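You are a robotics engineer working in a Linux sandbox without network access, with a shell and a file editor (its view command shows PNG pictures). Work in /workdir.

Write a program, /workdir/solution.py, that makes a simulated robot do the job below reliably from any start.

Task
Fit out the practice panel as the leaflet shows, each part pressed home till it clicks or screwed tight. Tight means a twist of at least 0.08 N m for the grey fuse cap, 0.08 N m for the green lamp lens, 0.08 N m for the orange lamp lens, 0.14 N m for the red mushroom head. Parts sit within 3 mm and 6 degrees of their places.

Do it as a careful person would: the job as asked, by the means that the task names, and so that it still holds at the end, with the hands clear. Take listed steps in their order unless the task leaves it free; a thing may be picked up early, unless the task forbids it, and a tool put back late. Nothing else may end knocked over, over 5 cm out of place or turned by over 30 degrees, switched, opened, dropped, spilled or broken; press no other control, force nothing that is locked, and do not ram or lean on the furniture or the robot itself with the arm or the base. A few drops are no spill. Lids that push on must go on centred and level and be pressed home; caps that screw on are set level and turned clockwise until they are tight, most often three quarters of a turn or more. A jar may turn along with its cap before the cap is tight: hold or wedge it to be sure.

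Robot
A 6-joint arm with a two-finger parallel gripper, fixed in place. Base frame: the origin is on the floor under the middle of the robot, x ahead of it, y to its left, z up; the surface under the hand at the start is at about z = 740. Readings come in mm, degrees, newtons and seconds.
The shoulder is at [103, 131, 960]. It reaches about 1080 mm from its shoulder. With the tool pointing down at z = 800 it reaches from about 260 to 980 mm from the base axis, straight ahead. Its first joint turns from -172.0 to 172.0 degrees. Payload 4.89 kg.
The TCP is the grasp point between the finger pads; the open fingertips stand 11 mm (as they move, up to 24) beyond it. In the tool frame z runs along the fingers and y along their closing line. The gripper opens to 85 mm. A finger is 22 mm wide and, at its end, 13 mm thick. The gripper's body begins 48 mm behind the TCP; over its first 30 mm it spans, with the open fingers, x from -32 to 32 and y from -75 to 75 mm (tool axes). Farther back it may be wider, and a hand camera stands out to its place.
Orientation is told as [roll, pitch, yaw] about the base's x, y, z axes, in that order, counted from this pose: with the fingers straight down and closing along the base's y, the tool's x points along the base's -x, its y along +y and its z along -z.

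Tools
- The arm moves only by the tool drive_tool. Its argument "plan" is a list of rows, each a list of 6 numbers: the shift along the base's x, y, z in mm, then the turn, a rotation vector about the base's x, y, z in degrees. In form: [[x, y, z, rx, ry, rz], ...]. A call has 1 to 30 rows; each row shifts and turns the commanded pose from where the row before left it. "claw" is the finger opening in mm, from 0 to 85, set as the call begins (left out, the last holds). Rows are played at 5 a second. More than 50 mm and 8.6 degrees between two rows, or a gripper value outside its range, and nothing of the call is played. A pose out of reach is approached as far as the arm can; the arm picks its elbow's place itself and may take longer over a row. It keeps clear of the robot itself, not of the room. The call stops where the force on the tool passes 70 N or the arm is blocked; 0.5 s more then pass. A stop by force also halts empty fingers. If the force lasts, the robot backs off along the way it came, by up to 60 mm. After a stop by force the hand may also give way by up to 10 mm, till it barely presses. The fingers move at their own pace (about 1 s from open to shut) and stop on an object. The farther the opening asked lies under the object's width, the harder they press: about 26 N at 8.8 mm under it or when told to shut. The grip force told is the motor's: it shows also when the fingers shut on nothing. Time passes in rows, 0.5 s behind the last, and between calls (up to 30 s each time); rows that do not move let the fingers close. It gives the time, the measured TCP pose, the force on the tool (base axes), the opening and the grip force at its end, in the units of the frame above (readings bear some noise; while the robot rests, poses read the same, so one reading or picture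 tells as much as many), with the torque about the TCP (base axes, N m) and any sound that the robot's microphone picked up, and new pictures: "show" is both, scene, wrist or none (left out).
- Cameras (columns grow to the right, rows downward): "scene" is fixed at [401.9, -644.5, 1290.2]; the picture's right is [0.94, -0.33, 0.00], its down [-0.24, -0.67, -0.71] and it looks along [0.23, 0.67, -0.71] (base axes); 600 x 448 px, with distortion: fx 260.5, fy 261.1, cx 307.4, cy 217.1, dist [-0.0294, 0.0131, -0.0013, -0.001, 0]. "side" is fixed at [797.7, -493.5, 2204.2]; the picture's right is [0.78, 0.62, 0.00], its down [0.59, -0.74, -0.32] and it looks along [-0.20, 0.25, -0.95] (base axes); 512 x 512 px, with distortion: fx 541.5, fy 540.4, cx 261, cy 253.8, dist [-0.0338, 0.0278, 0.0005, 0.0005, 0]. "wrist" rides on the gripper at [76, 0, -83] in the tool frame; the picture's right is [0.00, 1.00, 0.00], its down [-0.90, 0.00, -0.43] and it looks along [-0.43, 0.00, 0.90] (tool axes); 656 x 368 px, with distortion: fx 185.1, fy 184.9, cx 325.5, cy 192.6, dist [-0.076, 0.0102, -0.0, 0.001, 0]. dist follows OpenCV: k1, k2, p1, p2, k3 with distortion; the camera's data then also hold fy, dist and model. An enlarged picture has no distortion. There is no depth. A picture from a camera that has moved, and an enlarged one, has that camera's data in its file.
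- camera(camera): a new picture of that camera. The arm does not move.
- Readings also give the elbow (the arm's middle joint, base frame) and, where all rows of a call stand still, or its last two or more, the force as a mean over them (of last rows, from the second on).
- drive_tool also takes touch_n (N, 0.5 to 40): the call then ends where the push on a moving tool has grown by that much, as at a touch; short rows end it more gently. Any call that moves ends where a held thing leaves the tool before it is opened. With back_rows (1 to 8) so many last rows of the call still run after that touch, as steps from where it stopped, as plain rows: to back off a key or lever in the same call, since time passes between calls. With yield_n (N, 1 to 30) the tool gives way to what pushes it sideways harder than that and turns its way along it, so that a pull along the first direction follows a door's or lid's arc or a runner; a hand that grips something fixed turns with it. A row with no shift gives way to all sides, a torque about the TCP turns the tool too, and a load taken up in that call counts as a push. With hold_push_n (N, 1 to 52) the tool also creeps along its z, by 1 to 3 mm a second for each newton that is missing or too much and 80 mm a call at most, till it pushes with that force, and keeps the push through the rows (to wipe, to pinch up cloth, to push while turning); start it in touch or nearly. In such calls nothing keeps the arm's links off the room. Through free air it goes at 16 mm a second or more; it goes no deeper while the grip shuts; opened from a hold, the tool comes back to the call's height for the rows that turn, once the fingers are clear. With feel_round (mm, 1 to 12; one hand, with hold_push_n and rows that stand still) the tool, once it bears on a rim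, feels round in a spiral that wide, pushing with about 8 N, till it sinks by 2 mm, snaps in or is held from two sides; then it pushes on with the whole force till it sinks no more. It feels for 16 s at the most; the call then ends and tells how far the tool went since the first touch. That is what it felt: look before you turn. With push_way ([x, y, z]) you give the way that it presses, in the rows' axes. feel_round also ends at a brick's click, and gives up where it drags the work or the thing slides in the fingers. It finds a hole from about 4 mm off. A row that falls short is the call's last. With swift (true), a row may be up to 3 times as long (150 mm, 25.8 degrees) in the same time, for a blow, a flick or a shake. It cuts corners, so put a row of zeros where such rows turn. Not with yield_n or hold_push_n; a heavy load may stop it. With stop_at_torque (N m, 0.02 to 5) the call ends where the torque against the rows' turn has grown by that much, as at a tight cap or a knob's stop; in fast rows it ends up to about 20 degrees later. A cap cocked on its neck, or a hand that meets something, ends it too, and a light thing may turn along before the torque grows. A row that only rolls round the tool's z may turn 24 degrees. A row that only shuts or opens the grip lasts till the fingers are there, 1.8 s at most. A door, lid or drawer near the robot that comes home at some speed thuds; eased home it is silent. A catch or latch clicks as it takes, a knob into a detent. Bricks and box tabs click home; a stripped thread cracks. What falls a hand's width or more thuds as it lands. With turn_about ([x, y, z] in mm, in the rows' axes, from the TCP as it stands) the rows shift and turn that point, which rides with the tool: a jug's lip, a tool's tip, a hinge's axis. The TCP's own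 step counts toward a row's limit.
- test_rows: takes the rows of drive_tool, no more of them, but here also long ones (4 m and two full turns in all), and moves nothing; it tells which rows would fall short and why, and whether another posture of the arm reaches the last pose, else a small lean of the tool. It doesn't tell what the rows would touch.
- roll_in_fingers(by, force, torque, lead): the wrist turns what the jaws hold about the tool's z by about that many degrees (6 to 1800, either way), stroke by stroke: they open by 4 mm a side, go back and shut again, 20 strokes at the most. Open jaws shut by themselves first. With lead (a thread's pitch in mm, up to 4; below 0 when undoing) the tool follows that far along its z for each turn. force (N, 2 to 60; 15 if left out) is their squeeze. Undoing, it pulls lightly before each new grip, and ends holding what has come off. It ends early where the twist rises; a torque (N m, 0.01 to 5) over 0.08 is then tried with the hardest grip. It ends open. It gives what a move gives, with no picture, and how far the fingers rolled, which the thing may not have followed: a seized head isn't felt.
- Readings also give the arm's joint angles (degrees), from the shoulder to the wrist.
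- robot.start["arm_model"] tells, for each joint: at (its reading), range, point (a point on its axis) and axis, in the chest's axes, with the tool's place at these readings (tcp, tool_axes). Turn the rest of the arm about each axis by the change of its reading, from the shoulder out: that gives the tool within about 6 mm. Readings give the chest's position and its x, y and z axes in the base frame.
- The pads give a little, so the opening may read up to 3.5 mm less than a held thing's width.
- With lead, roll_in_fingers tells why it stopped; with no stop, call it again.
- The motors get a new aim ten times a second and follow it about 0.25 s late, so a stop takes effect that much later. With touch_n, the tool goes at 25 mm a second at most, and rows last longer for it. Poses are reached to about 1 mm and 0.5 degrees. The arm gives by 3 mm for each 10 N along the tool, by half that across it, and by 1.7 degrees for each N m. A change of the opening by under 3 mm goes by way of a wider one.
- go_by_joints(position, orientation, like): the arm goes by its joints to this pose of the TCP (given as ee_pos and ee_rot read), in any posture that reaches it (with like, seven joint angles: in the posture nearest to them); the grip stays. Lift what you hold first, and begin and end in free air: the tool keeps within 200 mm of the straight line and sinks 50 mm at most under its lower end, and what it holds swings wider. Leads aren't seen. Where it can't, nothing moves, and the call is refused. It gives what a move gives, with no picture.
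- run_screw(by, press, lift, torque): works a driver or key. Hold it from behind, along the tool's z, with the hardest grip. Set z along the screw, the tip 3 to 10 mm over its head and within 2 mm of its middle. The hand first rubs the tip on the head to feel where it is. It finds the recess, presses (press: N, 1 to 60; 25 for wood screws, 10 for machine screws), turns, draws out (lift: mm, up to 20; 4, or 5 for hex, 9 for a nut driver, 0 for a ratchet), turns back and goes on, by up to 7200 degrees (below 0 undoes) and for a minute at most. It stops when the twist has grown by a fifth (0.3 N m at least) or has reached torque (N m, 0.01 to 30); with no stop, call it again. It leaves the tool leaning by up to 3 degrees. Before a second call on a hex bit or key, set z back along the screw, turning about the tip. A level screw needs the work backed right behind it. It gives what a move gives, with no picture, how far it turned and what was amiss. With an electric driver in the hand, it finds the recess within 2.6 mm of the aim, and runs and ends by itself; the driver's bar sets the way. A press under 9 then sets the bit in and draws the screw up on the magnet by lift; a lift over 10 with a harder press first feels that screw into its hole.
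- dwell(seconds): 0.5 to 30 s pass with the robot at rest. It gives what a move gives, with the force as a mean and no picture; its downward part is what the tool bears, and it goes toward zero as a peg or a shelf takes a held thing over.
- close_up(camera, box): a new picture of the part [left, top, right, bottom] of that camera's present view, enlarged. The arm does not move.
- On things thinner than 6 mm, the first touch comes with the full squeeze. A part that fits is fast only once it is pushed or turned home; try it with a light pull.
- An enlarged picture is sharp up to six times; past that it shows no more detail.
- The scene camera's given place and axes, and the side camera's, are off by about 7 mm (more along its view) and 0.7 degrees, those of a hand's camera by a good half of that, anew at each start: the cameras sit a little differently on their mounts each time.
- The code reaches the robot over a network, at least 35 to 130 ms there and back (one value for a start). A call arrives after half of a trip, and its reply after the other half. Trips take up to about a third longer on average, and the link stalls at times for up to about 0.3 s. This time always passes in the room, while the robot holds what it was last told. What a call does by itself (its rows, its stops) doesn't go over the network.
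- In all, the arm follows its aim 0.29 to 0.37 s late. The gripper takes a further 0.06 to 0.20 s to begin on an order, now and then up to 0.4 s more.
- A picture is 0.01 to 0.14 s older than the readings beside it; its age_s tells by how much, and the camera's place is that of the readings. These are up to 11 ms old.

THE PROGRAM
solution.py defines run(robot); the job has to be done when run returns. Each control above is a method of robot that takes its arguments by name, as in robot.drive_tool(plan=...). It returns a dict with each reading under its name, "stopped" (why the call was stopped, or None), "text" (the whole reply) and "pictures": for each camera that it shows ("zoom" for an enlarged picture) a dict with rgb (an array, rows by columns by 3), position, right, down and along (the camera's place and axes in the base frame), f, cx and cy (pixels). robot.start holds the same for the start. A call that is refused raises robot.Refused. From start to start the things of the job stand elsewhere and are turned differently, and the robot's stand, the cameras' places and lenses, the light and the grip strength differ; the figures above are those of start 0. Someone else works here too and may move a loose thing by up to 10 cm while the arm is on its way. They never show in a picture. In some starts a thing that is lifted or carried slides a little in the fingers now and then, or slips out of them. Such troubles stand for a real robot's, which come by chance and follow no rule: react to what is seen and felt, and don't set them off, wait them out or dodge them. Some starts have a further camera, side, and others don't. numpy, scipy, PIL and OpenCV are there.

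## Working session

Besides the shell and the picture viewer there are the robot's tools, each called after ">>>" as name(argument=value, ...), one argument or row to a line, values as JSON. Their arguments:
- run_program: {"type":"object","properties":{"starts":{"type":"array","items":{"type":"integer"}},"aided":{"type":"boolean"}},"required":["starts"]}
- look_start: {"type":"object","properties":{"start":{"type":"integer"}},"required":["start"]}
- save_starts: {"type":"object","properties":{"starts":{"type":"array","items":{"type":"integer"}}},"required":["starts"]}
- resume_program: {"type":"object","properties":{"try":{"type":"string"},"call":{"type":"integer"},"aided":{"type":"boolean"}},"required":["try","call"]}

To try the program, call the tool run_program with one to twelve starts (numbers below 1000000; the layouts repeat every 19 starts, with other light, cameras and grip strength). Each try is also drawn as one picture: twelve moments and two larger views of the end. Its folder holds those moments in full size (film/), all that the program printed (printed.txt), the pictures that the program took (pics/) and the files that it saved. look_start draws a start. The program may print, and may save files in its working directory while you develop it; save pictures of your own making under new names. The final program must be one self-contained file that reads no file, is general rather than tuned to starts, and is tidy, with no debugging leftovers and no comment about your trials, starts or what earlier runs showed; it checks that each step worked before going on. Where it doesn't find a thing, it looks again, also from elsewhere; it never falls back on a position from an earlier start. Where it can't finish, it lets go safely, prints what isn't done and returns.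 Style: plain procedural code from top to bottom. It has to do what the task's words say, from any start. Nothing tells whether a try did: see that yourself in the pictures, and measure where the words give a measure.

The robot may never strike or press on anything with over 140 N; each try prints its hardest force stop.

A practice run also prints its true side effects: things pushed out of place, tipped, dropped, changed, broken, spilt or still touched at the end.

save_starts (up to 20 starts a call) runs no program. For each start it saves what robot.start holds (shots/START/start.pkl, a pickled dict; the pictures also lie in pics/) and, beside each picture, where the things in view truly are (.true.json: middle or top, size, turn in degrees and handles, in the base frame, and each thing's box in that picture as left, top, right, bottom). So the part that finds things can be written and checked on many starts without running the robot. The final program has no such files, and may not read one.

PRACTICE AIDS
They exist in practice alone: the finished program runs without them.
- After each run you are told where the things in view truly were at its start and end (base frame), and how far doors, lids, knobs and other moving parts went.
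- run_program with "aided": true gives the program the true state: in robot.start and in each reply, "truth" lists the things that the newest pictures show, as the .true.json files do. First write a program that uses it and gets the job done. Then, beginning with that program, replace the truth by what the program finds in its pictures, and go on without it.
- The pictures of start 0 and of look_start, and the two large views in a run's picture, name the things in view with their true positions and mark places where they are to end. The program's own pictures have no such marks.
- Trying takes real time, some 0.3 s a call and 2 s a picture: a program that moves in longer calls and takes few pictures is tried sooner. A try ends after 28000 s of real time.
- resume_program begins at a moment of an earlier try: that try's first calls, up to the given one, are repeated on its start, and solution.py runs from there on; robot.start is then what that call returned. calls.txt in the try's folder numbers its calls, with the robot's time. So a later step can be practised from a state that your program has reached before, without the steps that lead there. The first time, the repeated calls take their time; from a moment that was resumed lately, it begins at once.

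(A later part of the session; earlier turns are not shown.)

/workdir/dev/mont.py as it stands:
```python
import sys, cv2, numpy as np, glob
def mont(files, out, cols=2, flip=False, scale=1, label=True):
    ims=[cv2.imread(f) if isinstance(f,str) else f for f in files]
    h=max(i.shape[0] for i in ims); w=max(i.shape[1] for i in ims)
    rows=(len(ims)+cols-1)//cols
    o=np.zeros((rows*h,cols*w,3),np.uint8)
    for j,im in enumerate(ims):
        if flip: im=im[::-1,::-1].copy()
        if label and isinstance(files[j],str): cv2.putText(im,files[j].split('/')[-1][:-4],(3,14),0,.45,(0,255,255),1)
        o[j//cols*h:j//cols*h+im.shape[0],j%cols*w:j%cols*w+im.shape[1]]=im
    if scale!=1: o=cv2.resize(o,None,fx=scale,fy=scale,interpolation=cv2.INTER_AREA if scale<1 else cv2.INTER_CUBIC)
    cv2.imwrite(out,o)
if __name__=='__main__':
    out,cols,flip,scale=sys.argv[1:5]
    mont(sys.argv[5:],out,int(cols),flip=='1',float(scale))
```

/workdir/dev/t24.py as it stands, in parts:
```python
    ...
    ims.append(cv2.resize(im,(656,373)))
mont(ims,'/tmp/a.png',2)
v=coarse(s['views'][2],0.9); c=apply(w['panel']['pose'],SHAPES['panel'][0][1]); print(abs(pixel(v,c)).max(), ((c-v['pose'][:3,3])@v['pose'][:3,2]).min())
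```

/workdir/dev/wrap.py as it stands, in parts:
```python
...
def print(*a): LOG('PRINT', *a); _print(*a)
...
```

>>> run_program(
  starts=[36,37,38,39,40,41],
)

```text
start 36: the program ran to its end; ended at 1246 s after 454 calls; force stops 0; side effects: none; picture: runs/032_start36/film.png
truly, at the start (base frame, mm): white fuse middle [488.0, -255.0, 759.0], turned 126.0 degrees; white fuse middle [836.0, -367.0, 759.0], turned -94.0 degrees; black power module middle [569.0, 511.0, 769.0], turned 98.0 degrees; white processor module middle [719.0, 316.0, 769.0], turned -24.0 degrees; blue input module middle [565.0, 382.0, 772.0], turned -9.0 degrees; red output module middle [541.0, 308.0, 772.0], turned 93.0 degrees; green terminal block middle [532.0, -447.0, 752.0], turned -15.0 degrees; orange terminal block middle [764.0, 49.0, 752.0], turned -44.0 degrees; clear relay middle [763.0, -85.0, 760.0], turned -178.0 degrees; clear relay middle [614.0, -525.0, 760.0], turned -139.0 degrees; clear relay middle [564.0, -234.0, 760.0], turned -122.0 degrees; grey fuse cap middle [859.0, -309.0, 754.0], turned -112.0 degrees; grey fuse cap middle [787.0, -189.0, 754.0], turned 154.0 degrees; green lamp lens middle [488.0, -209.0, 751.0], turned 8.0 degrees; orange lamp lens middle [524.0, -330.0, 751.0], turned 68.0 degrees; red mushroom head middle [581.0, -367.0, 754.0], turned -83.0 degrees
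truly, at the end (base frame, mm): white fuse middle [548.0, 125.0, 789.0], turned -64.0 degrees; black power module middle [628.0, 195.0, 799.0], turned -90.0 degrees; white processor module middle [628.0, 145.0, 799.0], turned -90.0 degrees; blue input module middle [628.0, 95.0, 802.0], turned -90.0 degrees; red output module middle [628.0, 45.0, 802.0], turned -89.0 degrees; green terminal block middle [620.0, 95.0, 838.0], turned -90.0 degrees; orange terminal block middle [620.0, 45.0, 838.0], turned -90.0 degrees; clear relay middle [633.0, -20.0, 806.0], turned 90.0 degrees; clear relay middle [633.0, -120.0, 806.0], turned -90.0 degrees; clear relay middle [633.0, -70.0, 806.0], turned -90.0 degrees; grey fuse cap middle [548.0, 125.0, 799.0], turned 2.0 degrees; grey fuse cap middle [548.0, 190.0, 799.0], turned -81.0 degrees; green lamp lens middle [548.0, 45.0, 790.0], turned 137.0 degrees; orange lamp lens middle [548.0, -25.0, 790.0], turned -180.0 degrees; red mushroom head middle [548.0, -115.0, 804.0], turned 19.0 degrees; grey duct lid middle [696.0, -55.0, 796.0], turned -90.0 degrees
duct cover: it isn't home
All parts are fitted.

start 37: the program ran to its end; ended at 1346 s after 465 calls; force stops 0; side effects: none; picture: runs/032_start37/film.png
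truly, at the start (base frame, mm): white fuse middle [547.0, -360.0, 759.0], turned -172.0 degrees; white fuse middle [461.0, -23.0, 759.0], turned -106.0 degrees; black power module middle [611.0, 430.0, 769.0], turned 141.0 degrees; white processor module middle [815.0, 478.0, 769.0], turned 9.0 degrees; blue input module middle [745.0, 539.0, 772.0], turned 17.0 degrees; red output module middle [833.0, 89.0, 772.0], turned 154.0 degrees; green terminal block middle [822.0, -1.0, 752.0], turned -126.0 degrees; orange terminal block middle [697.0, -381.0, 752.0], turned 75.0 degrees; clear relay middle [529.0, -176.0, 760.0], turned -119.0 degrees; clear relay middle [485.0, -351.0, 760.0], turned 3.0 degrees; clear relay middle [898.0, -201.0, 760.0], turned -67.0 degrees; grey fuse cap middle [588.0, -200.0, 754.0], turned 38.0 degrees; grey fuse cap middle [789.0, -84.0, 754.0], turned -39.0 degrees; green lamp lens middle [518.0, -116.0, 751.0], turned -137.0 degrees; orange lamp lens middle [581.0, -137.0, 751.0], turned 108.0 degrees; red mushroom head middle [544.0, -278.0, 754.0], turned -138.0 degrees
truly, at the end (base frame, mm): white fuse middle [548.0, 225.0, 789.0], turned -112.0 degrees; white fuse middle [547.0, 290.0, 789.0], turned -63.0 degrees; black power module middle [628.0, 295.0, 799.0], turned -90.0 degrees; white processor module middle [628.0, 245.0, 799.0], turned -90.0 degrees; blue input module middle [628.0, 195.0, 802.0], turned -90.0 degrees; red output module middle [628.0, 145.0, 802.0], turned -90.0 degrees; green terminal block middle [620.0, 195.0, 838.0], turned -90.0 degrees; orange terminal block middle [620.0, 145.0, 838.0], turned -90.0 degrees; clear relay middle [633.0, 80.0, 806.0], turned -90.0 degrees; clear relay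 middle [633.0, -20.0, 806.0], turned -90.0 degrees; clear relay middle [633.0, 30.0, 806.0], turned -91.0 degrees; grey fuse cap middle [548.0, 225.0, 799.0], turned 163.0 degrees; grey fuse cap middle [548.0, 290.0, 799.0], turned 73.0 degrees; green lamp lens middle [548.0, 145.0, 790.0], turned 7.0 degrees; orange lamp lens middle [548.0, 75.0, 790.0], turned -143.0 degrees; red mushroom head middle [548.0, -15.0, 804.0], turned -25.0 degrees
input module: it slipped out of the fingers
All parts are fitted.

start 38: the program ran to its end; ended at 1467 s after 534 calls; force stops 0; side effects: none; picture: runs/032_start38/film.png
truly, at the start (base frame, mm): white fuse middle [669.0, 47.0, 759.0], turned 164.0 degrees; white fuse middle [683.0, -182.0, 759.0], turned 109.0 degrees; black power module middle [581.0, 355.0, 769.0], turned 150.0 degrees; white processor module middle [675.0, 184.0, 769.0], turned -73.0 degrees; blue input module middle [506.0, 310.0, 772.0], turned -128.0 degrees; red output module middle [417.0, 342.0, 772.0], turned 3.0 degrees; green terminal block middle [363.0, -145.0, 752.0], turned -46.0 degrees; orange terminal block middle [695.0, -88.0, 752.0], turned -116.0 degrees; clear relay middle [834.0, -314.0, 760.0], turned 1.0 degrees; clear relay middle [665.0, -446.0, 760.0], turned 77.0 degrees; clear relay middle [420.0, -388.0, 760.0], turned 81.0 degrees; grey fuse cap middle [394.0, -237.0, 754.0], turned -31.0 degrees; grey fuse cap middle [461.0, -515.0, 754.0], turned -72.0 degrees; green lamp lens middle [500.0, -383.0, 751.0], turned -98.0 degrees; orange lamp lens middle [355.0, -67.0, 751.0], turned -99.0 degrees; red mushroom head middle [399.0, -327.0, 754.0], turned -75.0 degrees
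truly, at the end (base frame, mm): black power module middle [528.0, 195.0, 799.0], turned -91.0 degrees; white processor module middle [528.0, 145.0, 799.0], turned -90.0 degrees; blue input module middle [528.0, 95.0, 802.0], turned -90.0 degrees; red output module middle [528.0, 45.0, 802.0], turned -90.0 degrees; green terminal block middle [520.0, 95.0, 838.0], turned -90.0 degrees; orange terminal block middle [520.0, 45.0, 838.0], turned 90.0 degrees; clear relay middle [533.0, -70.0, 806.0], turned -90.0 degrees; clear relay middle [533.0, -120.0, 806.0], turned 90.0 degrees; clear relay middle [533.0, -20.0, 806.0], turned 90.0 degrees; grey fuse cap middle [448.0, 190.0, 799.0], turned 125.0 degrees; grey fuse cap middle [448.0, 125.0, 799.0], turned 68.0 degrees; green lamp lens middle [448.0, 45.0, 790.0], turned -16.0 degrees; orange lamp lens middle [448.0, -25.0, 790.0], turned -32.0 degrees; red mushroom head middle [448.0, -115.0, 804.0], turned 34.0 degrees; grey duct lid middle [596.0, -55.0, 795.0], turned -90.0 degrees; panel leaflet middle [849.0, 18.0, 873.0], turned -96.0 degrees
input module: it slipped out of the fingers
output module: it slipped out of the fingers
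All parts are fitted.

start 39: the program ran to its end; ended at 1328 s after 504 calls; force stops 0; side effects: none; picture: runs/032_start39/film.png
truly, at the start (base frame, mm): white fuse middle [422.0, -155.0, 759.0], turned -21.0 degrees; white fuse middle [706.0, -119.0, 759.0], turned 96.0 degrees; black power module middle [573.0, 282.0, 769.0], turned 149.0 degrees; white processor module middle [747.0, 3.0, 769.0], turned 124.0 degrees; blue input module middle [461.0, 236.0, 772.0], turned 77.0 degrees; red output module middle [704.0, 330.0, 772.0], turned 14.0 degrees; green terminal block middle [709.0, -230.0, 752.0], turned -66.0 degrees; orange terminal block middle [476.0, -497.0, 752.0], turned -148.0 degrees; clear relay middle [908.0, -363.0, 760.0], turned 19.0 degrees; clear relay middle [633.0, -258.0, 760.0], turned 95.0 degrees; clear relay middle [810.0, -225.0, 760.0], turned 106.0 degrees; grey fuse cap middle [773.0, -89.0, 754.0], turned 115.0 degrees; grey fuse cap middle [550.0, -306.0, 754.0], turned 139.0 degrees; green lamp lens middle [421.0, -290.0, 751.0], turned 5.0 degrees; orange lamp lens middle [481.0, -286.0, 751.0], turned -39.0 degrees; red mushroom head middle [500.0, -417.0, 754.0], turned -134.0 degrees
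truly, at the end (base frame, mm): white fuse middle [498.0, 140.0, 789.0], turned 10.0 degrees; white fuse middle [498.0, 75.0, 789.0], turned 96.0 degrees; black power module middle [578.0, 145.0, 799.0], turned -90.0 degrees; white processor module middle [578.0, 95.0, 799.0], turned -90.0 degrees; blue input module middle [578.0, 45.0, 802.0], turned -90.0 degrees; red output module middle [578.0, -5.0, 802.0], turned -90.0 degrees; green terminal block middle [570.0, 45.0, 838.0], turned -90.0 degrees; orange terminal block middle [570.0, -5.0, 838.0], turned -90.0 degrees; clear relay middle [583.0, -170.0, 806.0], turned -90.0 degrees; clear relay middle [584.0, -70.0, 806.0], turned 90.0 degrees; clear relay middle [583.0, -120.0, 806.0], turned 90.0 degrees; grey fuse cap middle [498.0, 140.0, 799.0], turned -142.0 degrees; grey fuse cap middle [498.0, 75.0, 799.0], turned -111.0 degrees; green lamp lens middle [498.0, -5.0, 790.0], turned 121.0 degrees; orange lamp lens middle [498.0, -75.0, 790.0], turned 63.0 degrees; red mushroom head middle [498.0, -165.0, 804.0], turned -25.0 degrees
duct cover: it isn't home
duct cover: it isn't home
All parts are fitted.

start 40: the program ran to its end; ended at 1420 s after 479 calls; force stops 0; side effects: none; picture: runs/032_start40/film.png
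truly, at the start (base frame, mm): white fuse middle [778.0, -5.0, 759.0], turned 16.0 degrees; white fuse middle [806.0, -339.0, 759.0], turned 123.0 degrees; black power module middle [564.0, 431.0, 769.0], turned -68.0 degrees; white processor module middle [910.0, 408.0, 769.0], turned 166.0 degrees; blue input module middle [546.0, 539.0, 772.0], turned -68.0 degrees; red output module middle [643.0, 421.0, 772.0], turned 155.0 degrees; green terminal block middle [814.0, -387.0, 752.0], turned 62.0 degrees; orange terminal block middle [479.0, -96.0, 752.0], turned 160.0 degrees; clear relay middle [607.0, -183.0, 750.0], turned 68.0 degrees; clear relay middle [489.0, -365.0, 760.0], turned -140.0 degrees; clear relay middle [611.0, -424.0, 760.0], turned -13.0 degrees; grey fuse cap middle [714.0, -360.0, 754.0], turned 30.0 degrees; grey fuse cap middle [548.0, -154.0, 754.0], turned -19.0 degrees; green lamp lens middle [488.0, -159.0, 751.0], turned 72.0 degrees; orange lamp lens middle [484.0, 11.0, 751.0], turned -88.0 degrees; red mushroom head middle [494.0, -236.0, 754.0], turned 122.0 degrees
truly, at the end (base frame, mm): white fuse middle [548.0, 290.0, 789.0], turned 46.0 degrees; white fuse middle [548.0, 225.0, 789.0], turned 166.0 degrees; black power module middle [628.0, 295.0, 799.0], turned -90.0 degrees; white processor module middle [628.0, 245.0, 799.0], turned -90.0 degrees; blue input module middle [628.0, 195.0, 802.0], turned -90.0 degrees; red output module middle [628.0, 145.0, 802.0], turned -90.0 degrees; green terminal block middle [620.0, 195.0, 838.0], turned -90.0 degrees; orange terminal block middle [620.0, 145.0, 838.0], turned -90.0 degrees; clear relay middle [633.0, -20.0, 806.0], turned -90.0 degrees; clear relay middle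 [633.0, 80.0, 806.0], turned -90.0 degrees; clear relay middle [633.0, 30.0, 806.0], turned -90.0 degrees; grey fuse cap middle [548.0, 225.0, 799.0], turned 170.0 degrees; grey fuse cap middle [548.0, 290.0, 799.0], turned 111.0 degrees; green lamp lens middle [548.0, 145.0, 790.0], turned 154.0 degrees; orange lamp lens middle [548.0, 75.0, 790.0], turned -15.0 degrees; red mushroom head middle [548.0, -15.0, 804.0], turned -126.0 degrees
power module: it isn't where it was seen
All parts are fitted.

start 41: the program ran to its end; ended at 1346 s after 471 calls; force stops 0; side effects: none; picture: runs/032_start41/film.png
truly, at the start (base frame, mm): white fuse middle [898.0, 251.0, 759.0], turned -172.0 degrees; white fuse middle [758.0, 349.0, 765.0], turned -6.0 degrees; black power module middle [79.0, 718.0, 769.0], turned 164.0 degrees; white processor module middle [551.0, 654.0, 769.0], turned 6.0 degrees; blue input module middle [291.0, 702.0, 772.0], turned -114.0 degrees; red output module middle [190.0, 761.0, 772.0], turned 151.0 degrees; green terminal block middle [612.0, 208.0, 752.0], turned -169.0 degrees; orange terminal block middle [837.0, 393.0, 748.0], turned -120.0 degrees; clear relay middle [655.0, 263.0, 760.0], turned -122.0 degrees; clear relay middle [708.0, 230.0, 760.0], turned -61.0 degrees; clear relay middle [799.0, 92.0, 760.0], turned 72.0 degrees; grey fuse cap middle [769.0, 167.0, 754.0], turned 96.0 degrees; grey fuse cap middle [936.0, 303.0, 754.0], turned 70.0 degrees; green lamp lens middle [713.0, 480.0, 751.0], turned 20.0 degrees; orange lamp lens middle [630.0, 129.0, 751.0], turned 120.0 degrees; red mushroom head middle [517.0, 240.0, 754.0], turned 66.0 degrees
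truly, at the end (base frame, mm): white fuse middle [370.0, 476.0, 789.0], turned -142.0 degrees; white fuse middle [324.0, 522.0, 789.0], turned 24.0 degrees; black power module middle [377.0, 582.0, 799.0], turned -45.0 degrees; white processor module middle [412.0, 547.0, 799.0], turned -45.0 degrees; blue input module middle [448.0, 511.0, 802.0], turned -45.0 degrees; red output module middle [483.0, 476.0, 802.0], turned -45.0 degrees; green terminal block middle [442.0, 506.0, 838.0], turned 135.0 degrees; orange terminal block middle [477.0, 470.0, 838.0], turned 135.0 degrees; clear relay middle [533.0, 434.0, 806.0], turned 135.0 degrees; clear relay middle [568.0, 399.0, 806.0], turned -45.0 degrees; clear relay middle [603.0, 363.0, 806.0], turned -45.0 degrees; grey fuse cap middle [324.0, 522.0, 799.0], turned -124.0 degrees; grey fuse cap middle [370.0, 476.0, 799.0], turned -160.0 degrees; green lamp lens middle [426.0, 419.0, 790.0], turned 94.0 degrees; orange lamp lens middle [476.0, 370.0, 790.0], turned -124.0 degrees; red mushroom head middle [539.0, 306.0, 804.0], turned 126.0 degrees
All parts are fitted.
```

```bash
cd /workdir; ls runs/032_start39/film | tail -4; ls runs/032_start39; grep -n -B14 -A12 "isn't home" runs/026_start9/log.txt | cut -c1-200; grep -n -B14 -A12 "isn't home" runs/024_start32/log.txt | cut -c1-200
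```

```text
08_824s.png
09_987s.png
10_1158s.png
11_1328s.png
calls.txt
film
film.png
pics
printed.txt
solution.py
111-795s c320 p71 grasp duct cover [914.31 37.68 744.62] [0.00 0.00 1.00] 31 31 43.00 0.00
112-798s c322 p72 measure 1 duct cover 0.88 [-0.03 0.28 0.00 0.00 0.00 -0.04]
113-809s c328 p72 shut 30.90 22.50 [0.40 -1.40 -0.40]
114-815s c331 p73 grip True [0.69 0.69] [0.00 0.00 0.00]
115-824s c336 p73 push {'hold_push_n': 10, 'yield_n': 2} [796.18 -106.29 794.17] [-0.20 0.10 9.50]
116-827s c337 p74 grip True [0.67 0.70] [0.00 0.00 0.00]
117-827s c337 p74 release [795.91 -105.13 790.87] [0.27 -1.16 3.30] False
118-833s c340 p74 shut 0.00 17.10 [0.30 0.60 0.00]
119-839s c343 p74 push {'hold_push_n': 36} [795.50 -104.40 827.80] [-10.10 3.60 34.80]
120-852s c350 p77 measure 3 duct cover 0.70 [0.13 -2.70 3.48 -2.22 0.80 0.43]
121-852s c350 p77 measure 3 duct cover 0.70 [0.15 -2.71 0.44 -2.24 0.48 0.44]
122-852s c350 p77 measure 3 duct cover 0.70 [0.15 -2.71 -2.56 -2.24 0.50 0.44]
123-852s c350 p77 measure 3 duct cover 0.69 [0.28 -1.39 -4.57 -2.32 0.09 0.40]
124-852s c350 p77 measure 3 duct cover 0.57 [0.47 -3.68 -5.75 0.08 0.87 0.08]
125:852s c350 p77 PRINT duct cover: it isn't home
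126-852s c350 p77 grasp duct cover [796.10 -107.65 799.10] [0.00 0.00 1.00] 31 31 43.00 0.00
127-859s c352 p78 measure 1 duct cover 0.75 [-0.04 0.70 0.00 0.00 0.00 0.06]
128-869s c358 p78 shut 30.70 23.10 [0.00 -0.60 -0.50]
129-874s c361 p79 grip True [0.58 0.68] [0.00 0.00 0.00]
130-883s c366 p79 push {'hold_push_n': 10, 'yield_n': 2} [796.34 -105.40 790.85] [-0.10 -1.00 10.00]
131-886s c367 p80 grip True [0.70 0.72] [0.00 0.00 0.00]
132-886s c367 p80 release [795.91 -105.13 790.87] [0.43 -0.26 -0.03] False
133-886s c368 p80   ! drive_tool None snap [796.30 -105.40 815.70] [-0.20 0.80 -0.60] 39.10
134-892s c369 p80 shift fuse [609.39 -232.86 758.87] [0.00 0.00 1.00] 9.80 9.80 16.80 0.00
135-925s c371 p81 measure 1 fuse 0.65 [-0.31 0.24 0.00 0.00 0.00 0.00]
136-934s c377 p81 shut 10.10 22.70 [0.00 0.10 -0.60]
137-943s c380 p82 grip True [0.67 0.76] [-0.01 -1.90 0.00]
82-559s c245 p50 grasp duct cover [757.18 -5.02 745.27] [0.00 0.00 1.00] 31 31 38.00 0.00
83-562s c247 p51 measure 1 duct cover 0.86 [0.43 0.21 0.00 0.00 0.00 -0.03]
84-572s c253 p51 shut 31.00 35.00 [-0.50 -0.30 0.60]
85-578s c256 p52 grip True [0.66 0.67] [0.00 0.00 0.00]
86-586s c261 p52 push {'hold_push_n': 10, 'yield_n': 2} [696.14 -205.93 794.93] [-0.90 0.10 9.60]
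87-589s c262 p53 grip True [0.63 0.70] [0.00 0.00 0.00]
88-589s c262 p53 release [695.75 -205.40 791.52] [0.39 -0.53 3.41] False
89-594s c265 p53 shut 0.00 27.60 [0.10 0.00 -0.70]
90-600s c268 p53 push {'hold_push_n': 36} [696.30 -205.70 827.80] [-6.80 2.70 36.00]
91-612s c275 p56 measure 3 duct cover 0.72 [0.54 -2.77 2.46 -2.40 -0.55 0.46]
92-612s c275 p56 measure 3 duct cover 0.72 [0.51 -2.54 -0.44 -2.46 -0.26 0.45]
93-612s c275 p56 measure 3 duct cover 0.72 [0.22 -2.05 -3.01 -2.42 1.52 0.44]
94-612s c275 p56 measure 3 duct cover 0.72 [0.36 -2.15 -6.03 -2.39 0.79 0.44]
95-612s c275 p56 measure 3 duct cover 0.55 [-0.81 -24.21 -5.22 -1.11 9.85 0.54]
96:612s c275 p56 PRINT duct cover: it isn't home
97-612s c275 p56 grasp duct cover [696.18 -207.36 799.24] [0.00 0.00 1.00] 31 31 43.00 0.00
98-619s c277 p57 measure 1 duct cover 0.79 [-0.29 1.18 0.00 0.00 0.00 -0.20]
99-628s c283 p57 shut 31.20 35.00 [0.60 0.70 -1.00]
100-632s c286 p58 grip True [0.56 0.65] [0.00 0.00 0.00]
101-641s c291 p58 push {'hold_push_n': 10, 'yield_n': 2} [696.24 -204.57 790.99] [-0.50 3.10 8.80]
102-644s c292 p59 grip True [0.62 0.69] [0.00 0.00 0.00]
103-644s c292 p59 release [695.75 -205.40 791.52] [0.49 0.84 -0.53] False
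104-649s c295 p59 shut 0.00 28.50 [0.60 0.50 -0.10]
105-654s c298 p59   ! drive_tool None snap [696.40 -204.50 823.40] [-9.00 5.30 38.00] 0.00
106-654s c298 p59 push {'hold_push_n': 36} [696.40 -204.50 823.40] [-9.00 5.30 38.00]
107-659s c299 p59 grasp fuse [750.17 -250.42 759.52] [0.00 0.00 1.00] 9.80 9.80 21.80 0.00
108-663s c301 p60 measure 1 fuse 0.70 [-0.09 -0.09 0.00 0.00 0.00 0.00]
```

```bash
cd /workdir; cat > dev/ends.py <<'EOF'
import sys,cv2,glob,numpy as np
from mont import mont
ims=[]
for r in sys.argv[1:]:
    f=cv2.imread(sorted(glob.glob(f'/workdir/runs/{r}/film/*.png'))[-1])
    hsv=cv2.cvtColor(f,cv2.COLOR_BGR2HSV)
    big=cv2.imread(f'/workdir/runs/{r}/film.png')[600:]
    a=cv2.resize(f,None,fx=400/f.shape[0],fy=400/f.shape[0],interpolation=cv2.INTER_CUBIC)
    im=np.hstack([a,big[:400,640:]]); cv2.putText(im,r,(3,16),0,.6,(0,255,255),2); ims.append(im)
mont(ims,'/tmp/a.png',1)
EOF
cd dev; python3 ends.py 032_start37 032_start39 032_start40 032_start41; python3 -c "
import cv2,glob;print(cv2.imread(sorted(glob.glob('/workdir/runs/032_start37/film/*.png'))[-1]).shape)"
```

```text
(400, 640, 3)
```

View /tmp/a.png

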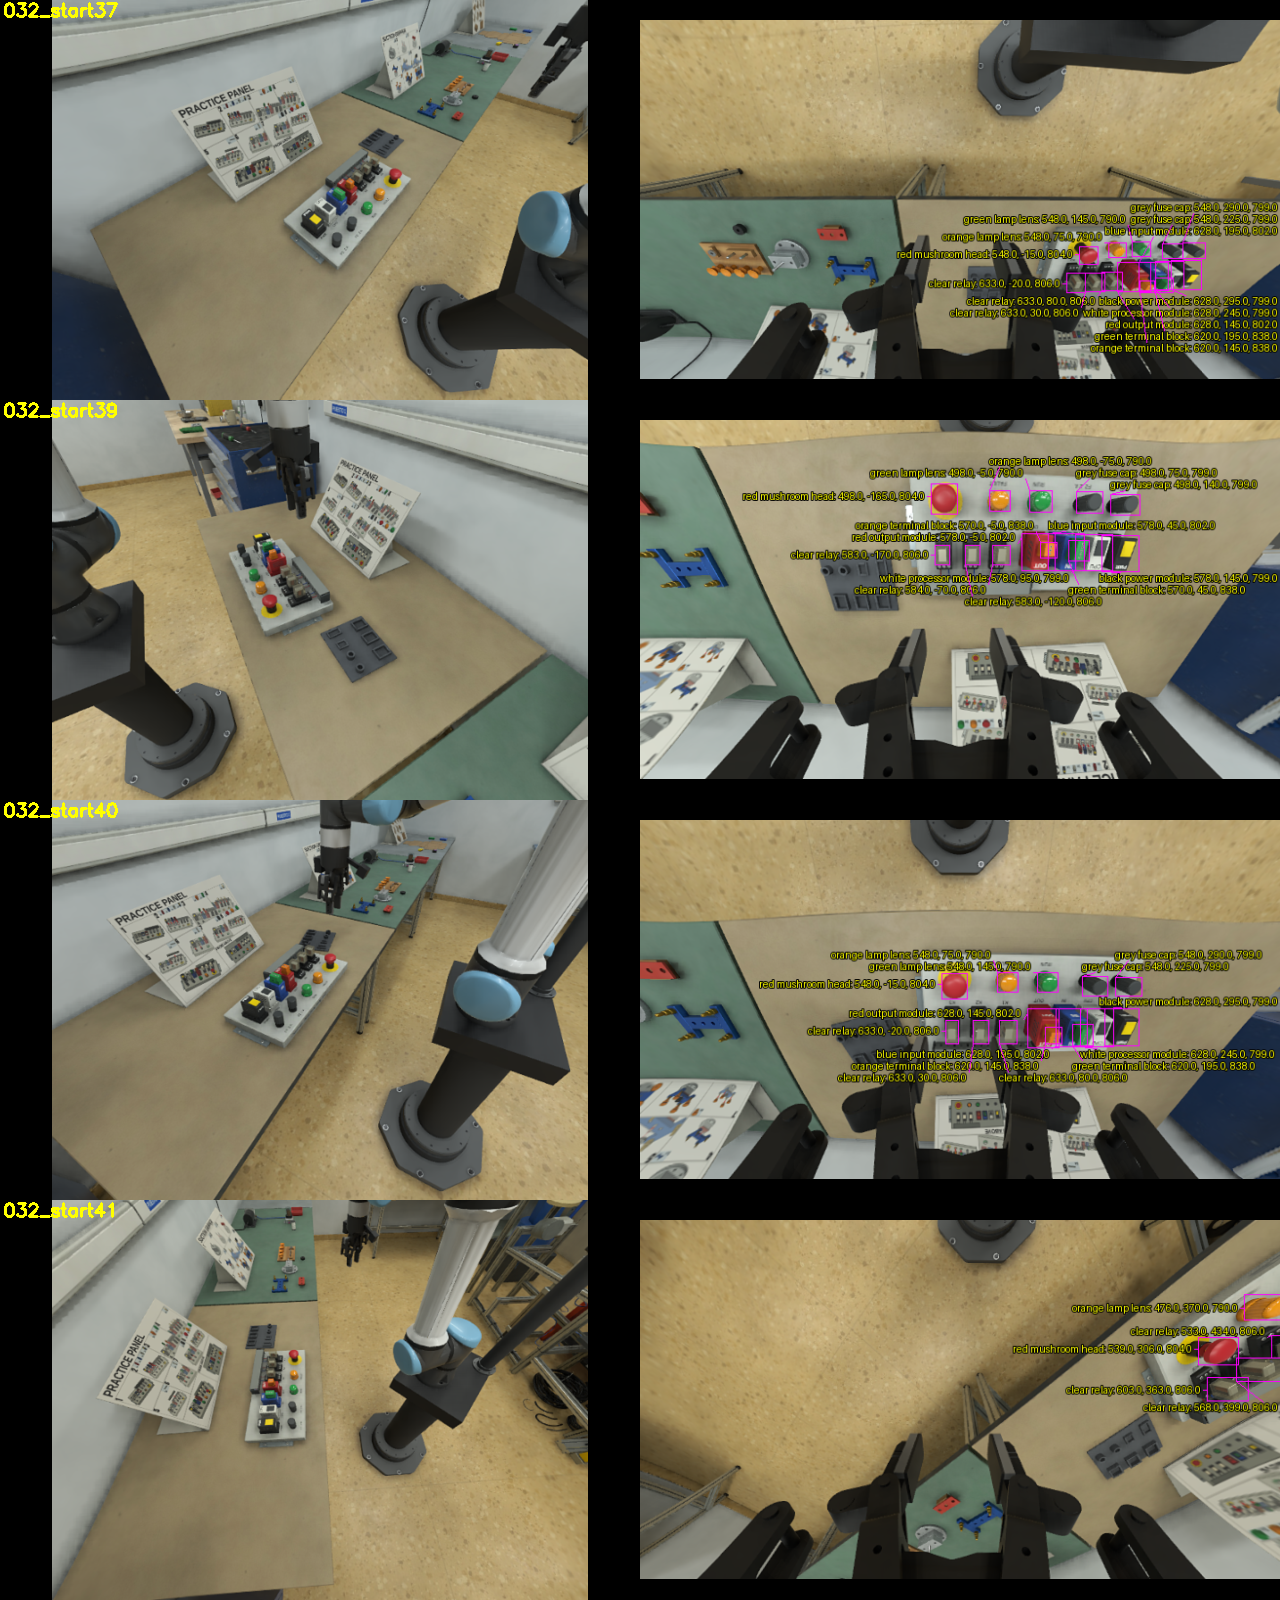

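>>> run_program(
  starts=[42,44,45,46,47,49],
)

```text
start 42: the program ran to its end; ended at 3670 s after 1221 calls; force stops 0; side effects: none; picture: runs/033_start42/film.png
truly, at the start (base frame, mm): white fuse middle [539.0, -435.0, 759.0], turned -140.0 degrees; white fuse middle [476.0, -258.0, 759.0], turned -82.0 degrees; black power module middle [701.0, 257.0, 769.0], turned -163.0 degrees; white processor module middle [644.0, 55.0, 769.0], turned -92.0 degrees; blue input module middle [718.0, 150.0, 772.0], turned -113.0 degrees; red output module middle [618.0, 328.0, 772.0], turned -31.0 degrees; green terminal block middle [714.0, -79.0, 752.0], turned -164.0 degrees; orange terminal block middle [750.0, -353.0, 752.0], turned 179.0 degrees; clear relay middle [401.0, -213.0, 760.0], turned -137.0 degrees; clear relay middle [700.0, 46.0, 760.0], turned 175.0 degrees; clear relay middle [690.0, -436.0, 754.0], turned 20.0 degrees; grey fuse cap middle [699.0, -160.0, 754.0], turned 2.0 degrees; grey fuse cap middle [441.0, -340.0, 754.0], turned -20.0 degrees; green lamp lens middle [376.0, -55.0, 751.0], turned -150.0 degrees; orange lamp lens middle [388.0, -417.0, 751.0], turned -88.0 degrees; red mushroom head middle [792.0, -258.0, 754.0], turned 156.0 degrees
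truly, at the end (base frame, mm): white fuse middle [448.0, 124.0, 789.0], turned -79.0 degrees; white fuse middle [448.0, 190.0, 789.0], turned -21.0 degrees; black power module middle [528.0, 195.0, 799.0], turned -90.0 degrees; white processor module middle [528.0, 145.0, 799.0], turned -90.0 degrees; blue input module middle [528.0, 95.0, 802.0], turned -90.0 degrees; red output module middle [528.0, 45.0, 802.0], turned -90.0 degrees; green terminal block middle [520.0, 95.0, 838.0], turned 90.0 degrees; orange terminal block middle [520.0, 45.0, 838.0], turned 90.0 degrees; clear relay middle [533.0, -20.0, 806.0], turned -90.0 degrees; clear relay middle [563.0, 10.0, 790.0], turned -6.0 degrees; clear relay middle [533.0, -70.0, 806.0], turned -90.0 degrees; grey fuse cap middle [448.0, 190.0, 799.0], turned 127.0 degrees; grey fuse cap middle [448.0, 125.0, 799.0], turned 127.0 degrees; green lamp lens middle [448.0, 45.0, 790.0], turned 86.0 degrees; orange lamp lens middle [448.0, -25.0, 790.0], turned 35.0 degrees; red mushroom head middle [448.0, -115.0, 804.0], turned -125.0 degrees
relay: it slipped out of the fingers
relay: the hand can't get hold of it
relay: the hand can't get hold of it
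relay: the hand can't get hold of it
relay: the hand can't get hold of it
relay: the hand can't get hold of it
relay: the hand can't get hold of it
relay: the hand can't get hold of it
relay: the hand can't get hold of it
relay: it is nowhere to be seen
Not done: relay

start 44: the program ran to its end; ended at 1569 s after 562 calls; force stops 0; side effects: none; picture: runs/033_start44/film.png
truly, at the start (base frame, mm): white fuse middle [415.0, -136.0, 759.0], turned 165.0 degrees; black power module middle [371.0, 237.0, 769.0], turned 36.0 degrees; white processor module middle [480.0, 638.0, 769.0], turned -143.0 degrees; blue input module middle [627.0, 404.0, 772.0], turned 83.0 degrees; red output module middle [441.0, 528.0, 772.0], turned 51.0 degrees; green terminal block middle [760.0, -114.0, 752.0], turned -133.0 degrees; orange terminal block middle [496.0, -336.0, 752.0], turned -151.0 degrees; clear relay middle [666.0, 33.0, 760.0], turned 36.0 degrees; clear relay middle [717.0, 59.0, 760.0], turned 64.0 degrees; clear relay middle [667.0, -29.0, 760.0], turned 76.0 degrees; grey fuse cap middle [424.0, -406.0, 754.0], turned -66.0 degrees; grey fuse cap middle [602.0, -404.0, 754.0], turned 31.0 degrees; green lamp lens middle [460.0, -200.0, 751.0], turned 4.0 degrees; orange lamp lens middle [384.0, -242.0, 751.0], turned -60.0 degrees; red mushroom head middle [741.0, -329.0, 754.0], turned 20.0 degrees; grey duct lid middle [721.0, 259.0, 745.0], turned -100.0 degrees
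truly, at the end (base frame, mm): black power module middle [528.0, 295.0, 799.0], turned -90.0 degrees; white processor module middle [528.0, 245.0, 799.0], turned -90.0 degrees; blue input module middle [528.0, 195.0, 802.0], turned -90.0 degrees; red output module middle [528.0, 145.0, 802.0], turned -90.0 degrees; green terminal block middle [520.0, 195.0, 838.0], turned -89.0 degrees; orange terminal block middle [520.0, 145.0, 838.0], turned -90.0 degrees; clear relay middle [533.0, 80.0, 806.0], turned -90.0 degrees; clear relay middle [534.0, -20.0, 806.0], turned -90.0 degrees; clear relay middle [533.0, 30.0, 806.0], turned 90.0 degrees; grey fuse cap middle [448.0, 290.0, 799.0], turned 100.0 degrees; grey fuse cap middle [448.0, 225.0, 799.0], turned 177.0 degrees; green lamp lens middle [448.0, 145.0, 790.0], turned 104.0 degrees; orange lamp lens middle [448.0, 75.0, 790.0], turned 80.0 degrees; red mushroom head middle [448.0, -15.0, 804.0], turned 113.0 degrees; grey duct lid middle [596.0, 45.0, 796.0], turned 90.0 degrees; dark parts rack middle [594.0, -213.0, 750.0], turned -89.0 degrees
fuse: it isn't where it was seen
fuse: it isn't where it was seen
fuse: the hand can't get hold of it
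All parts are fitted.

start 45: the program ran to its end; ended at 1456 s after 509 calls; force stops 0; side effects: none; picture: runs/033_start45/film.png
truly, at the start (base frame, mm): white fuse middle [776.0, -154.0, 759.0], turned 95.0 degrees; white fuse middle [800.0, 10.0, 759.0], turned 26.0 degrees; black power module middle [586.0, 545.0, 769.0], turned 38.0 degrees; white processor module middle [840.0, 129.0, 769.0], turned -157.0 degrees; blue input module middle [938.0, 333.0, 772.0], turned 23.0 degrees; red output module middle [706.0, 505.0, 772.0], turned -7.0 degrees; green terminal block middle [523.0, 11.0, 752.0], turned 136.0 degrees; orange terminal block middle [595.0, -441.0, 752.0], turned -21.0 degrees; clear relay middle [798.0, 50.0, 760.0], turned 100.0 degrees; clear relay middle [693.0, -455.0, 760.0], turned 178.0 degrees; clear relay middle [840.0, -143.0, 760.0], turned -50.0 degrees; grey fuse cap middle [521.0, 88.0, 754.0], turned 178.0 degrees; grey fuse cap middle [620.0, -176.0, 754.0], turned -89.0 degrees; green lamp lens middle [844.0, -24.0, 751.0], turned 12.0 degrees; orange lamp lens middle [872.0, -241.0, 751.0], turned 178.0 degrees; red mushroom head middle [561.0, -294.0, 754.0], turned -100.0 degrees
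truly, at the end (base frame, mm): white fuse middle [598.0, 175.0, 789.0], turned 125.0 degrees; white fuse middle [598.0, 240.0, 789.0], turned 55.0 degrees; black power module middle [678.0, 245.0, 799.0], turned -90.0 degrees; white processor module middle [678.0, 195.0, 799.0], turned -90.0 degrees; blue input module middle [678.0, 145.0, 802.0], turned -90.0 degrees; red output module middle [678.0, 95.0, 802.0], turned -90.0 degrees; green terminal block middle [670.0, 145.0, 838.0], turned 90.0 degrees; orange terminal block middle [670.0, 95.0, 838.0], turned -91.0 degrees; clear relay middle [684.0, 30.0, 806.0], turned 90.0 degrees; clear relay middle [683.0, -70.0, 806.0], turned 90.0 degrees; clear relay middle [684.0, -20.0, 806.0], turned -90.0 degrees; grey fuse cap middle [598.0, 240.0, 799.0], turned -82.0 degrees; grey fuse cap middle [598.0, 175.0, 799.0], turned 64.0 degrees; green lamp lens middle [598.0, 95.0, 790.0], turned 84.0 degrees; orange lamp lens middle [598.0, 25.0, 790.0], turned -74.0 degrees; red mushroom head middle [598.0, -65.0, 804.0], turned 11.0 degrees
power module: it slipped out of the fingers
output module: it slipped out of the fingers
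All parts are fitted.

start 46: the program ran to its end; ended at 1303 s after 445 calls; force stops 0; side effects: none; picture: runs/033_start46/film.png
truly, at the start (base frame, mm): white fuse middle [717.0, -438.0, 759.0], turned 28.0 degrees; white fuse middle [505.0, -204.0, 759.0], turned 120.0 degrees; black power module middle [716.0, 426.0, 769.0], turned -168.0 degrees; white processor module middle [607.0, 319.0, 769.0], turned 73.0 degrees; blue input module middle [789.0, 163.0, 772.0], turned 30.0 degrees; red output module middle [528.0, 360.0, 772.0], turned 150.0 degrees; green terminal block middle [519.0, -353.0, 752.0], turned 41.0 degrees; orange terminal block middle [594.0, -340.0, 752.0], turned 49.0 degrees; clear relay middle [814.0, -163.0, 760.0], turned 30.0 degrees; clear relay middle [870.0, -294.0, 760.0], turned 147.0 degrees; clear relay middle [709.0, -322.0, 766.0], turned 146.0 degrees; grey fuse cap middle [809.0, -212.0, 754.0], turned 177.0 degrees; grey fuse cap middle [582.0, -394.0, 754.0], turned -38.0 degrees; green lamp lens middle [550.0, -476.0, 751.0], turned 26.0 degrees; orange lamp lens middle [546.0, -286.0, 751.0], turned 38.0 degrees; red mushroom head middle [482.0, -116.0, 754.0], turned 86.0 degrees
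truly, at the end (base frame, mm): white fuse middle [548.0, 125.0, 789.0], turned 76.0 degrees; black power module middle [628.0, 195.0, 799.0], turned -90.0 degrees; white processor module middle [628.0, 145.0, 799.0], turned -90.0 degrees; blue input module middle [628.0, 95.0, 802.0], turned -91.0 degrees; red output module middle [628.0, 45.0, 802.0], turned -90.0 degrees; green terminal block middle [620.0, 95.0, 838.0], turned 90.0 degrees; orange terminal block middle [620.0, 45.0, 838.0], turned 90.0 degrees; clear relay middle [633.0, -20.0, 806.0], turned 90.0 degrees; clear relay middle [634.0, -120.0, 806.0], turned 90.0 degrees; clear relay middle [633.0, -70.0, 806.0], turned 90.0 degrees; grey fuse cap middle [548.0, 190.0, 799.0], turned -58.0 degrees; grey fuse cap middle [548.0, 125.0, 799.0], turned 94.0 degrees; green lamp lens middle [548.0, 45.0, 790.0], turned 138.0 degrees; orange lamp lens middle [548.0, -25.0, 790.0], turned 148.0 degrees; red mushroom head middle [548.0, -115.0, 804.0], turned 142.0 degrees; grey duct lid middle [696.0, -55.0, 796.0], turned 90.0 degrees
power module: it isn't where it was seen
All parts are fitted.

start 47: the program ran to its end; ended at 1455 s after 518 calls; force stops 0; side effects: none; picture: runs/033_start47/film.png
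truly, at the start (base frame, mm): white fuse middle [879.0, -226.0, 759.0], turned -80.0 degrees; white fuse middle [609.0, -234.0, 759.0], turned -110.0 degrees; black power module middle [873.0, 328.0, 769.0], turned -19.0 degrees; white processor module middle [846.0, 235.0, 769.0], turned -149.0 degrees; blue input module middle [691.0, 408.0, 772.0], turned 146.0 degrees; red output module middle [591.0, 246.0, 772.0], turned -167.0 degrees; green terminal block middle [553.0, -160.0, 752.0], turned 101.0 degrees; orange terminal block middle [655.0, -374.0, 752.0], turned 169.0 degrees; clear relay middle [614.0, -282.0, 760.0], turned 169.0 degrees; clear relay middle [917.0, -95.0, 760.0], turned 112.0 degrees; clear relay middle [1063.0, -367.0, 760.0], turned 12.0 degrees; grey fuse cap middle [954.0, -317.0, 754.0], turned 137.0 degrees; grey fuse cap middle [868.0, -480.0, 754.0], turned 113.0 degrees; green lamp lens middle [558.0, -26.0, 751.0], turned 180.0 degrees; orange lamp lens middle [660.0, -529.0, 751.0], turned -88.0 degrees; red mushroom head middle [781.0, -559.0, 754.0], turned -167.0 degrees
truly, at the end (base frame, mm): white fuse middle [648.0, 75.0, 789.0], turned -51.0 degrees; white fuse middle [649.0, 140.0, 789.0], turned -26.0 degrees; black power module middle [728.0, 145.0, 799.0], turned -90.0 degrees; white processor module middle [728.0, 95.0, 799.0], turned -90.0 degrees; blue input module middle [728.0, 45.0, 802.0], turned -90.0 degrees; red output module middle [728.0, -5.0, 802.0], turned -90.0 degrees; green terminal block middle [720.0, 45.0, 838.0], turned 91.0 degrees; orange terminal block middle [720.0, -5.0, 838.0], turned 90.0 degrees; clear relay middle [733.0, -120.0, 806.0], turned 90.0 degrees; clear relay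 middle [733.0, -71.0, 806.0], turned 90.0 degrees; clear relay middle [733.0, -170.0, 806.0], turned -90.0 degrees; grey fuse cap middle [648.0, 140.0, 799.0], turned -131.0 degrees; grey fuse cap middle [648.0, 75.0, 799.0], turned -86.0 degrees; green lamp lens middle [648.0, -5.0, 790.0], turned -111.0 degrees; orange lamp lens middle [648.0, -75.0, 790.0], turned 26.0 degrees; red mushroom head middle [648.0, -165.0, 804.0], turned -66.0 degrees
power module: it isn't where it was seen
relay: it lies otherwise than it seemed to
All parts are fitted.

start 49: the program ran to its end; ended at 2010 s after 694 calls; force stops 0; side effects: cp relay0 on the floor; picture: runs/033_start49/film.png
truly, at the start (base frame, mm): white fuse middle [614.0, -439.0, 759.0], turned 86.0 degrees; white fuse middle [770.0, -429.0, 759.0], turned 152.0 degrees; black power module middle [626.0, 307.0, 769.0], turned 11.0 degrees; white processor module middle [897.0, 302.0, 769.0], turned 6.0 degrees; blue input module middle [670.0, 520.0, 772.0], turned 180.0 degrees; red output module middle [581.0, 146.0, 772.0], turned -168.0 degrees; green terminal block middle [638.0, -269.0, 752.0], turned -78.0 degrees; orange terminal block middle [897.0, -343.0, 748.0], turned 141.0 degrees; clear relay middle [1008.0, -309.0, 760.0], turned 93.0 degrees; clear relay middle [783.0, -214.0, 760.0], turned 98.0 degrees; clear relay middle [741.0, -327.0, 766.0], turned 67.0 degrees; grey fuse cap middle [579.0, -178.0, 754.0], turned -65.0 degrees; grey fuse cap middle [917.0, -251.0, 754.0], turned 72.0 degrees; green lamp lens middle [837.0, -154.0, 751.0], turned -62.0 degrees; orange lamp lens middle [684.0, -328.0, 751.0], turned 168.0 degrees; red mushroom head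 middle [864.0, -473.0, 754.0], turned 41.0 degrees
truly, at the end (base frame, mm): white fuse middle [648.0, 190.0, 789.0], turned 127.0 degrees; white fuse middle [648.0, 125.0, 789.0], turned -163.0 degrees; black power module middle [728.0, 195.0, 799.0], turned -90.0 degrees; white processor module middle [728.0, 145.0, 799.0], turned -90.0 degrees; blue input module middle [728.0, 95.0, 802.0], turned -90.0 degrees; red output module middle [728.0, 45.0, 802.0], turned -90.0 degrees; green terminal block middle [720.0, 95.0, 838.0], turned -90.0 degrees; orange terminal block middle [720.0, 45.0, 838.0], turned 90.0 degrees; clear relay middle [533.0, 460.0, 10.0], turned -11.0 degrees; clear relay middle [733.0, -20.0, 806.0], turned 90.0 degrees; clear relay middle [733.0, -70.0, 806.0], turned 90.0 degrees; grey fuse cap middle [648.0, 190.0, 799.0], turned 30.0 degrees; grey fuse cap middle [648.0, 125.0, 799.0], turned 103.0 degrees; green lamp lens middle [648.0, 45.0, 790.0], turned -7.0 degrees; orange lamp lens middle [648.0, -25.0, 790.0], turned -74.0 degrees; red mushroom head middle [648.0, -115.0, 804.0], turned 102.0 degrees
relay: it slipped out of the fingers
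A view is left out: the hand was stopped on its way: stopped in row 1: the held thing left the tool; the commanded pose is now the measured one
relay: it is nowhere to be seen
Not done: relay
```

```bash
cd /workdir; cat runs/033_start49/printed.txt; python3 - <<'EOF'
import glob
for r in ('033_start49','033_start42'):
    L=[l.split() for l in open(f'/workdir/runs/{r}/calls.txt')]
    print(r,' '.join(f"{l[0]}:{l[1]}{'P' if l[3]=='close_up' else ''}" for l in L[150:330]))
    print([p.split('/')[-1] for p in sorted(glob.glob(f'/workdir/runs/{r}/pics/*'))][:3])
EOF
ls runs/033_start49/pics | sort -n | sed -n 80,130p | tr '\n' ' '
```

```text
relay: it slipped out of the fingers
A view is left out: the hand was stopped on its way: stopped in row 1: the held thing left the tool; the commanded pose is now the measured one
relay: it is nowhere to be seen
Not done: relay
033_start49 151:368.2 152:369.6 153:371.1 154:372.9 155:379.5 156:379.7P 157:382.6 158:385.8 159:387.4 160:389.0 161:392.7 162:392.8P 163:394.5 164:400.5 165:401.9 166:403.2 167:404.6 168:406.4 169:408.4 170:414.6 171:414.7P 172:417.8 173:421.2 174:422.7 175:424.6 176:427.5 177:427.6P 178:429.3 179:432.9 180:434.3 181:435.7 182:437.1 183:438.6 184:440.4 185:445.8 186:445.9P 187:449.7 188:451.1 189:452.5 190:453.9 191:457.0 192:459.2 193:460.8 194:464.0 195:464.1P 196:465.8 197:469.4 198:470.8 199:472.1 200:473.5 201:475.3 202:477.1 203:479.7 204:479.8P 205:484.0 206:485.4 207:486.7 208:488.1 209:491.1 210:493.7 211:495.3 212:498.3 213:498.4P 214:500.2 215:503.1 216:504.5 217:505.9 218:507.3 219:508.8 220:510.6 221:513.2 222:513.3P 223:517.4 224:518.8 225:520.2 226:521.5 227:524.5 228:526.7 229:528.3 230:534.3 231:534.4P 232:536.1 233:540.3 234:541.7 235:543.1 236:544.5 237:546.2 238:548.2 239:553.5 240:557.6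 241:557.8P 242:560.7 243:562.0 244:563.5 245:565.1 246:569.0 247:569.1P 248:570.8 249:574.4 250:575.8 251:577.1 252:578.5 253:580.3 254:582.1 255:587.5 256:588.4 257:590.5 258:590.6P 259:593.1 260:593.3P 261:599.7 262:599.8P 263:602.0 264:602.1P 265:604.6 266:604.7P 267:606.8 268:606.9P 269:609.4 270:609.5P 271:611.6 272:611.8P 273:617.9 274:618.0P 275:624.1 276:624.3P 277:627.0 278:627.1P 279:629.3 280:629.4P 281:632.2 282:632.3P 283:638.5 284:638.6P 285:640.8 286:640.9P 287:642.8 288:642.9P 289:645.7 290:645.8P 291:649.8 292:649.9P 293:654.6 294:659.0 295:659.1P 296:660.9 297:661.0P 298:688.3 299:688.4P 300:695.0 301:695.1P 302:701.0 303:701.1P 304:716.0 305:721.5 306:721.6P 307:728.4 308:728.5P 309:734.4 310:734.6P 311:749.0 312:749.1P 313:751.6 314:751.8P 315:757.7 316:757.8P 317:771.1 318:776.3 319:776.4P 320:778.9 321:779.0P 322:781.9 323:782.1P 324:785.7 325:785.8P 326:788.3 327:788.5P 328:794.5 329:794.6P 330:802.1
['000_scene.json', '000_scene.png', '000_side.json']
033_start42 151:344.0P 152:347.8 153:349.1 154:350.4 155:351.6 156:354.7 157:356.4 158:357.9 159:362.0 160:362.1P 161:363.7 162:367.2 163:368.4 164:369.7 165:371.0 166:372.5 167:374.2 168:378.3 169:380.5 170:380.5P 171:383.0 172:383.1P 173:385.5 174:385.6P 175:393.4 176:393.5P 177:395.5 178:395.6P 179:398.0 180:398.1P 181:400.2 182:400.2P 183:402.7 184:402.8P 185:404.8 186:404.8P 187:407.2 188:407.2P 189:409.3 190:409.3P 191:411.9 192:412.0P 193:414.0 194:414.1P 195:416.6 196:416.7P 197:418.7 198:418.8P 199:424.8 200:424.8P 201:430.8 202:430.9P 203:433.5 204:433.6P 205:435.4 206:435.5P 207:438.2 208:438.3P 209:444.3 210:444.4P 211:480.1 212:480.1P 213:482.6 214:482.7P 215:485.2 216:485.2P 217:517.9 218:518.0P 219:520.5 220:520.5P 221:523.0 222:523.1P 223:532.5 224:532.5P 225:534.5 226:534.6P 227:537.0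 228:537.1P 229:539.2 230:539.3P 231:541.8 232:541.8P 233:543.8 234:543.9P 235:546.1 236:546.2P 237:548.2 238:548.3P 239:550.9 240:551.0P 241:553.0 242:553.0P 243:555.4 244:555.5P 245:557.5 246:557.6P 247:563.5 248:563.6P 249:569.5 250:569.6P 251:572.3 252:572.4P 253:574.2 254:574.3P 255:576.9 256:577.0P 257:583.0 258:583.1P 259:618.8 260:618.9P 261:621.4 262:621.4P 263:623.9 264:624.0P 265:656.7 266:656.8P 267:659.2 268:659.3P 269:661.8 270:661.8P 271:670.5 272:670.6P 273:672.6 274:672.6P 275:675.1 276:675.2P 277:677.2 278:677.3P 279:679.8 280:679.9P 281:681.8 282:681.9P 283:684.2 284:684.2P 285:686.3 286:686.3P 287:688.9 288:689.0P 289:691.0 290:691.1P 291:693.6 292:693.7P 293:695.8 294:695.8P 295:701.8 296:701.9P 297:708.0 298:708.0P 299:710.7 300:710.8P 301:712.6 302:712.7P 303:715.3 304:715.4P 305:721.4 306:721.5P 307:757.2 308:757.3P 309:759.8 310:759.9P 311:762.4 312:762.5P 313:777.4 314:777.4P 315:779.9 316:780.0P 317:782.4 318:782.5P 319:800.1 320:800.1P 321:801.8 322:805.2 323:806.5 324:807.7 325:809.0 326:810.5 327:812.2 328:814.8 329:814.8P 330:819.2
['000_scene.json', '000_scene.png', '000_side.json']
166_zoom.png 176_zoom.json 176_zoom.png 186_zoom.json 186_zoom.png 193_zoom.json 193_zoom.png 203_zoom.json 203_zoom.png 209_zoom.json 209_zoom.png 219_zoom.json 219_zoom.png 229_zoom.json 229_zoom.png 238_zoom.json 238_zoom.png 248_zoom.json 248_zoom.png 258_zoom.json 258_zoom.png 267_zoom.json 267_zoom.png 278_zoom.json 278_zoom.png 285_zoom.json 285_zoom.png 296_zoom.json 296_zoom.png 298_zoom.json 298_zoom.png 301_zoom.json 301_zoom.png 303_zoom.json 303_zoom.png 305_zoom.json 305_zoom.png 307_zoom.json 307_zoom.png 309_zoom.json 309_zoom.png 311_zoom.json 311_zoom.png 313_zoom.json 313_zoom.png 315_zoom.json 315_zoom.png 317_zoom.json 317_zoom.png 319_zoom.json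 319_zoom.png 
```

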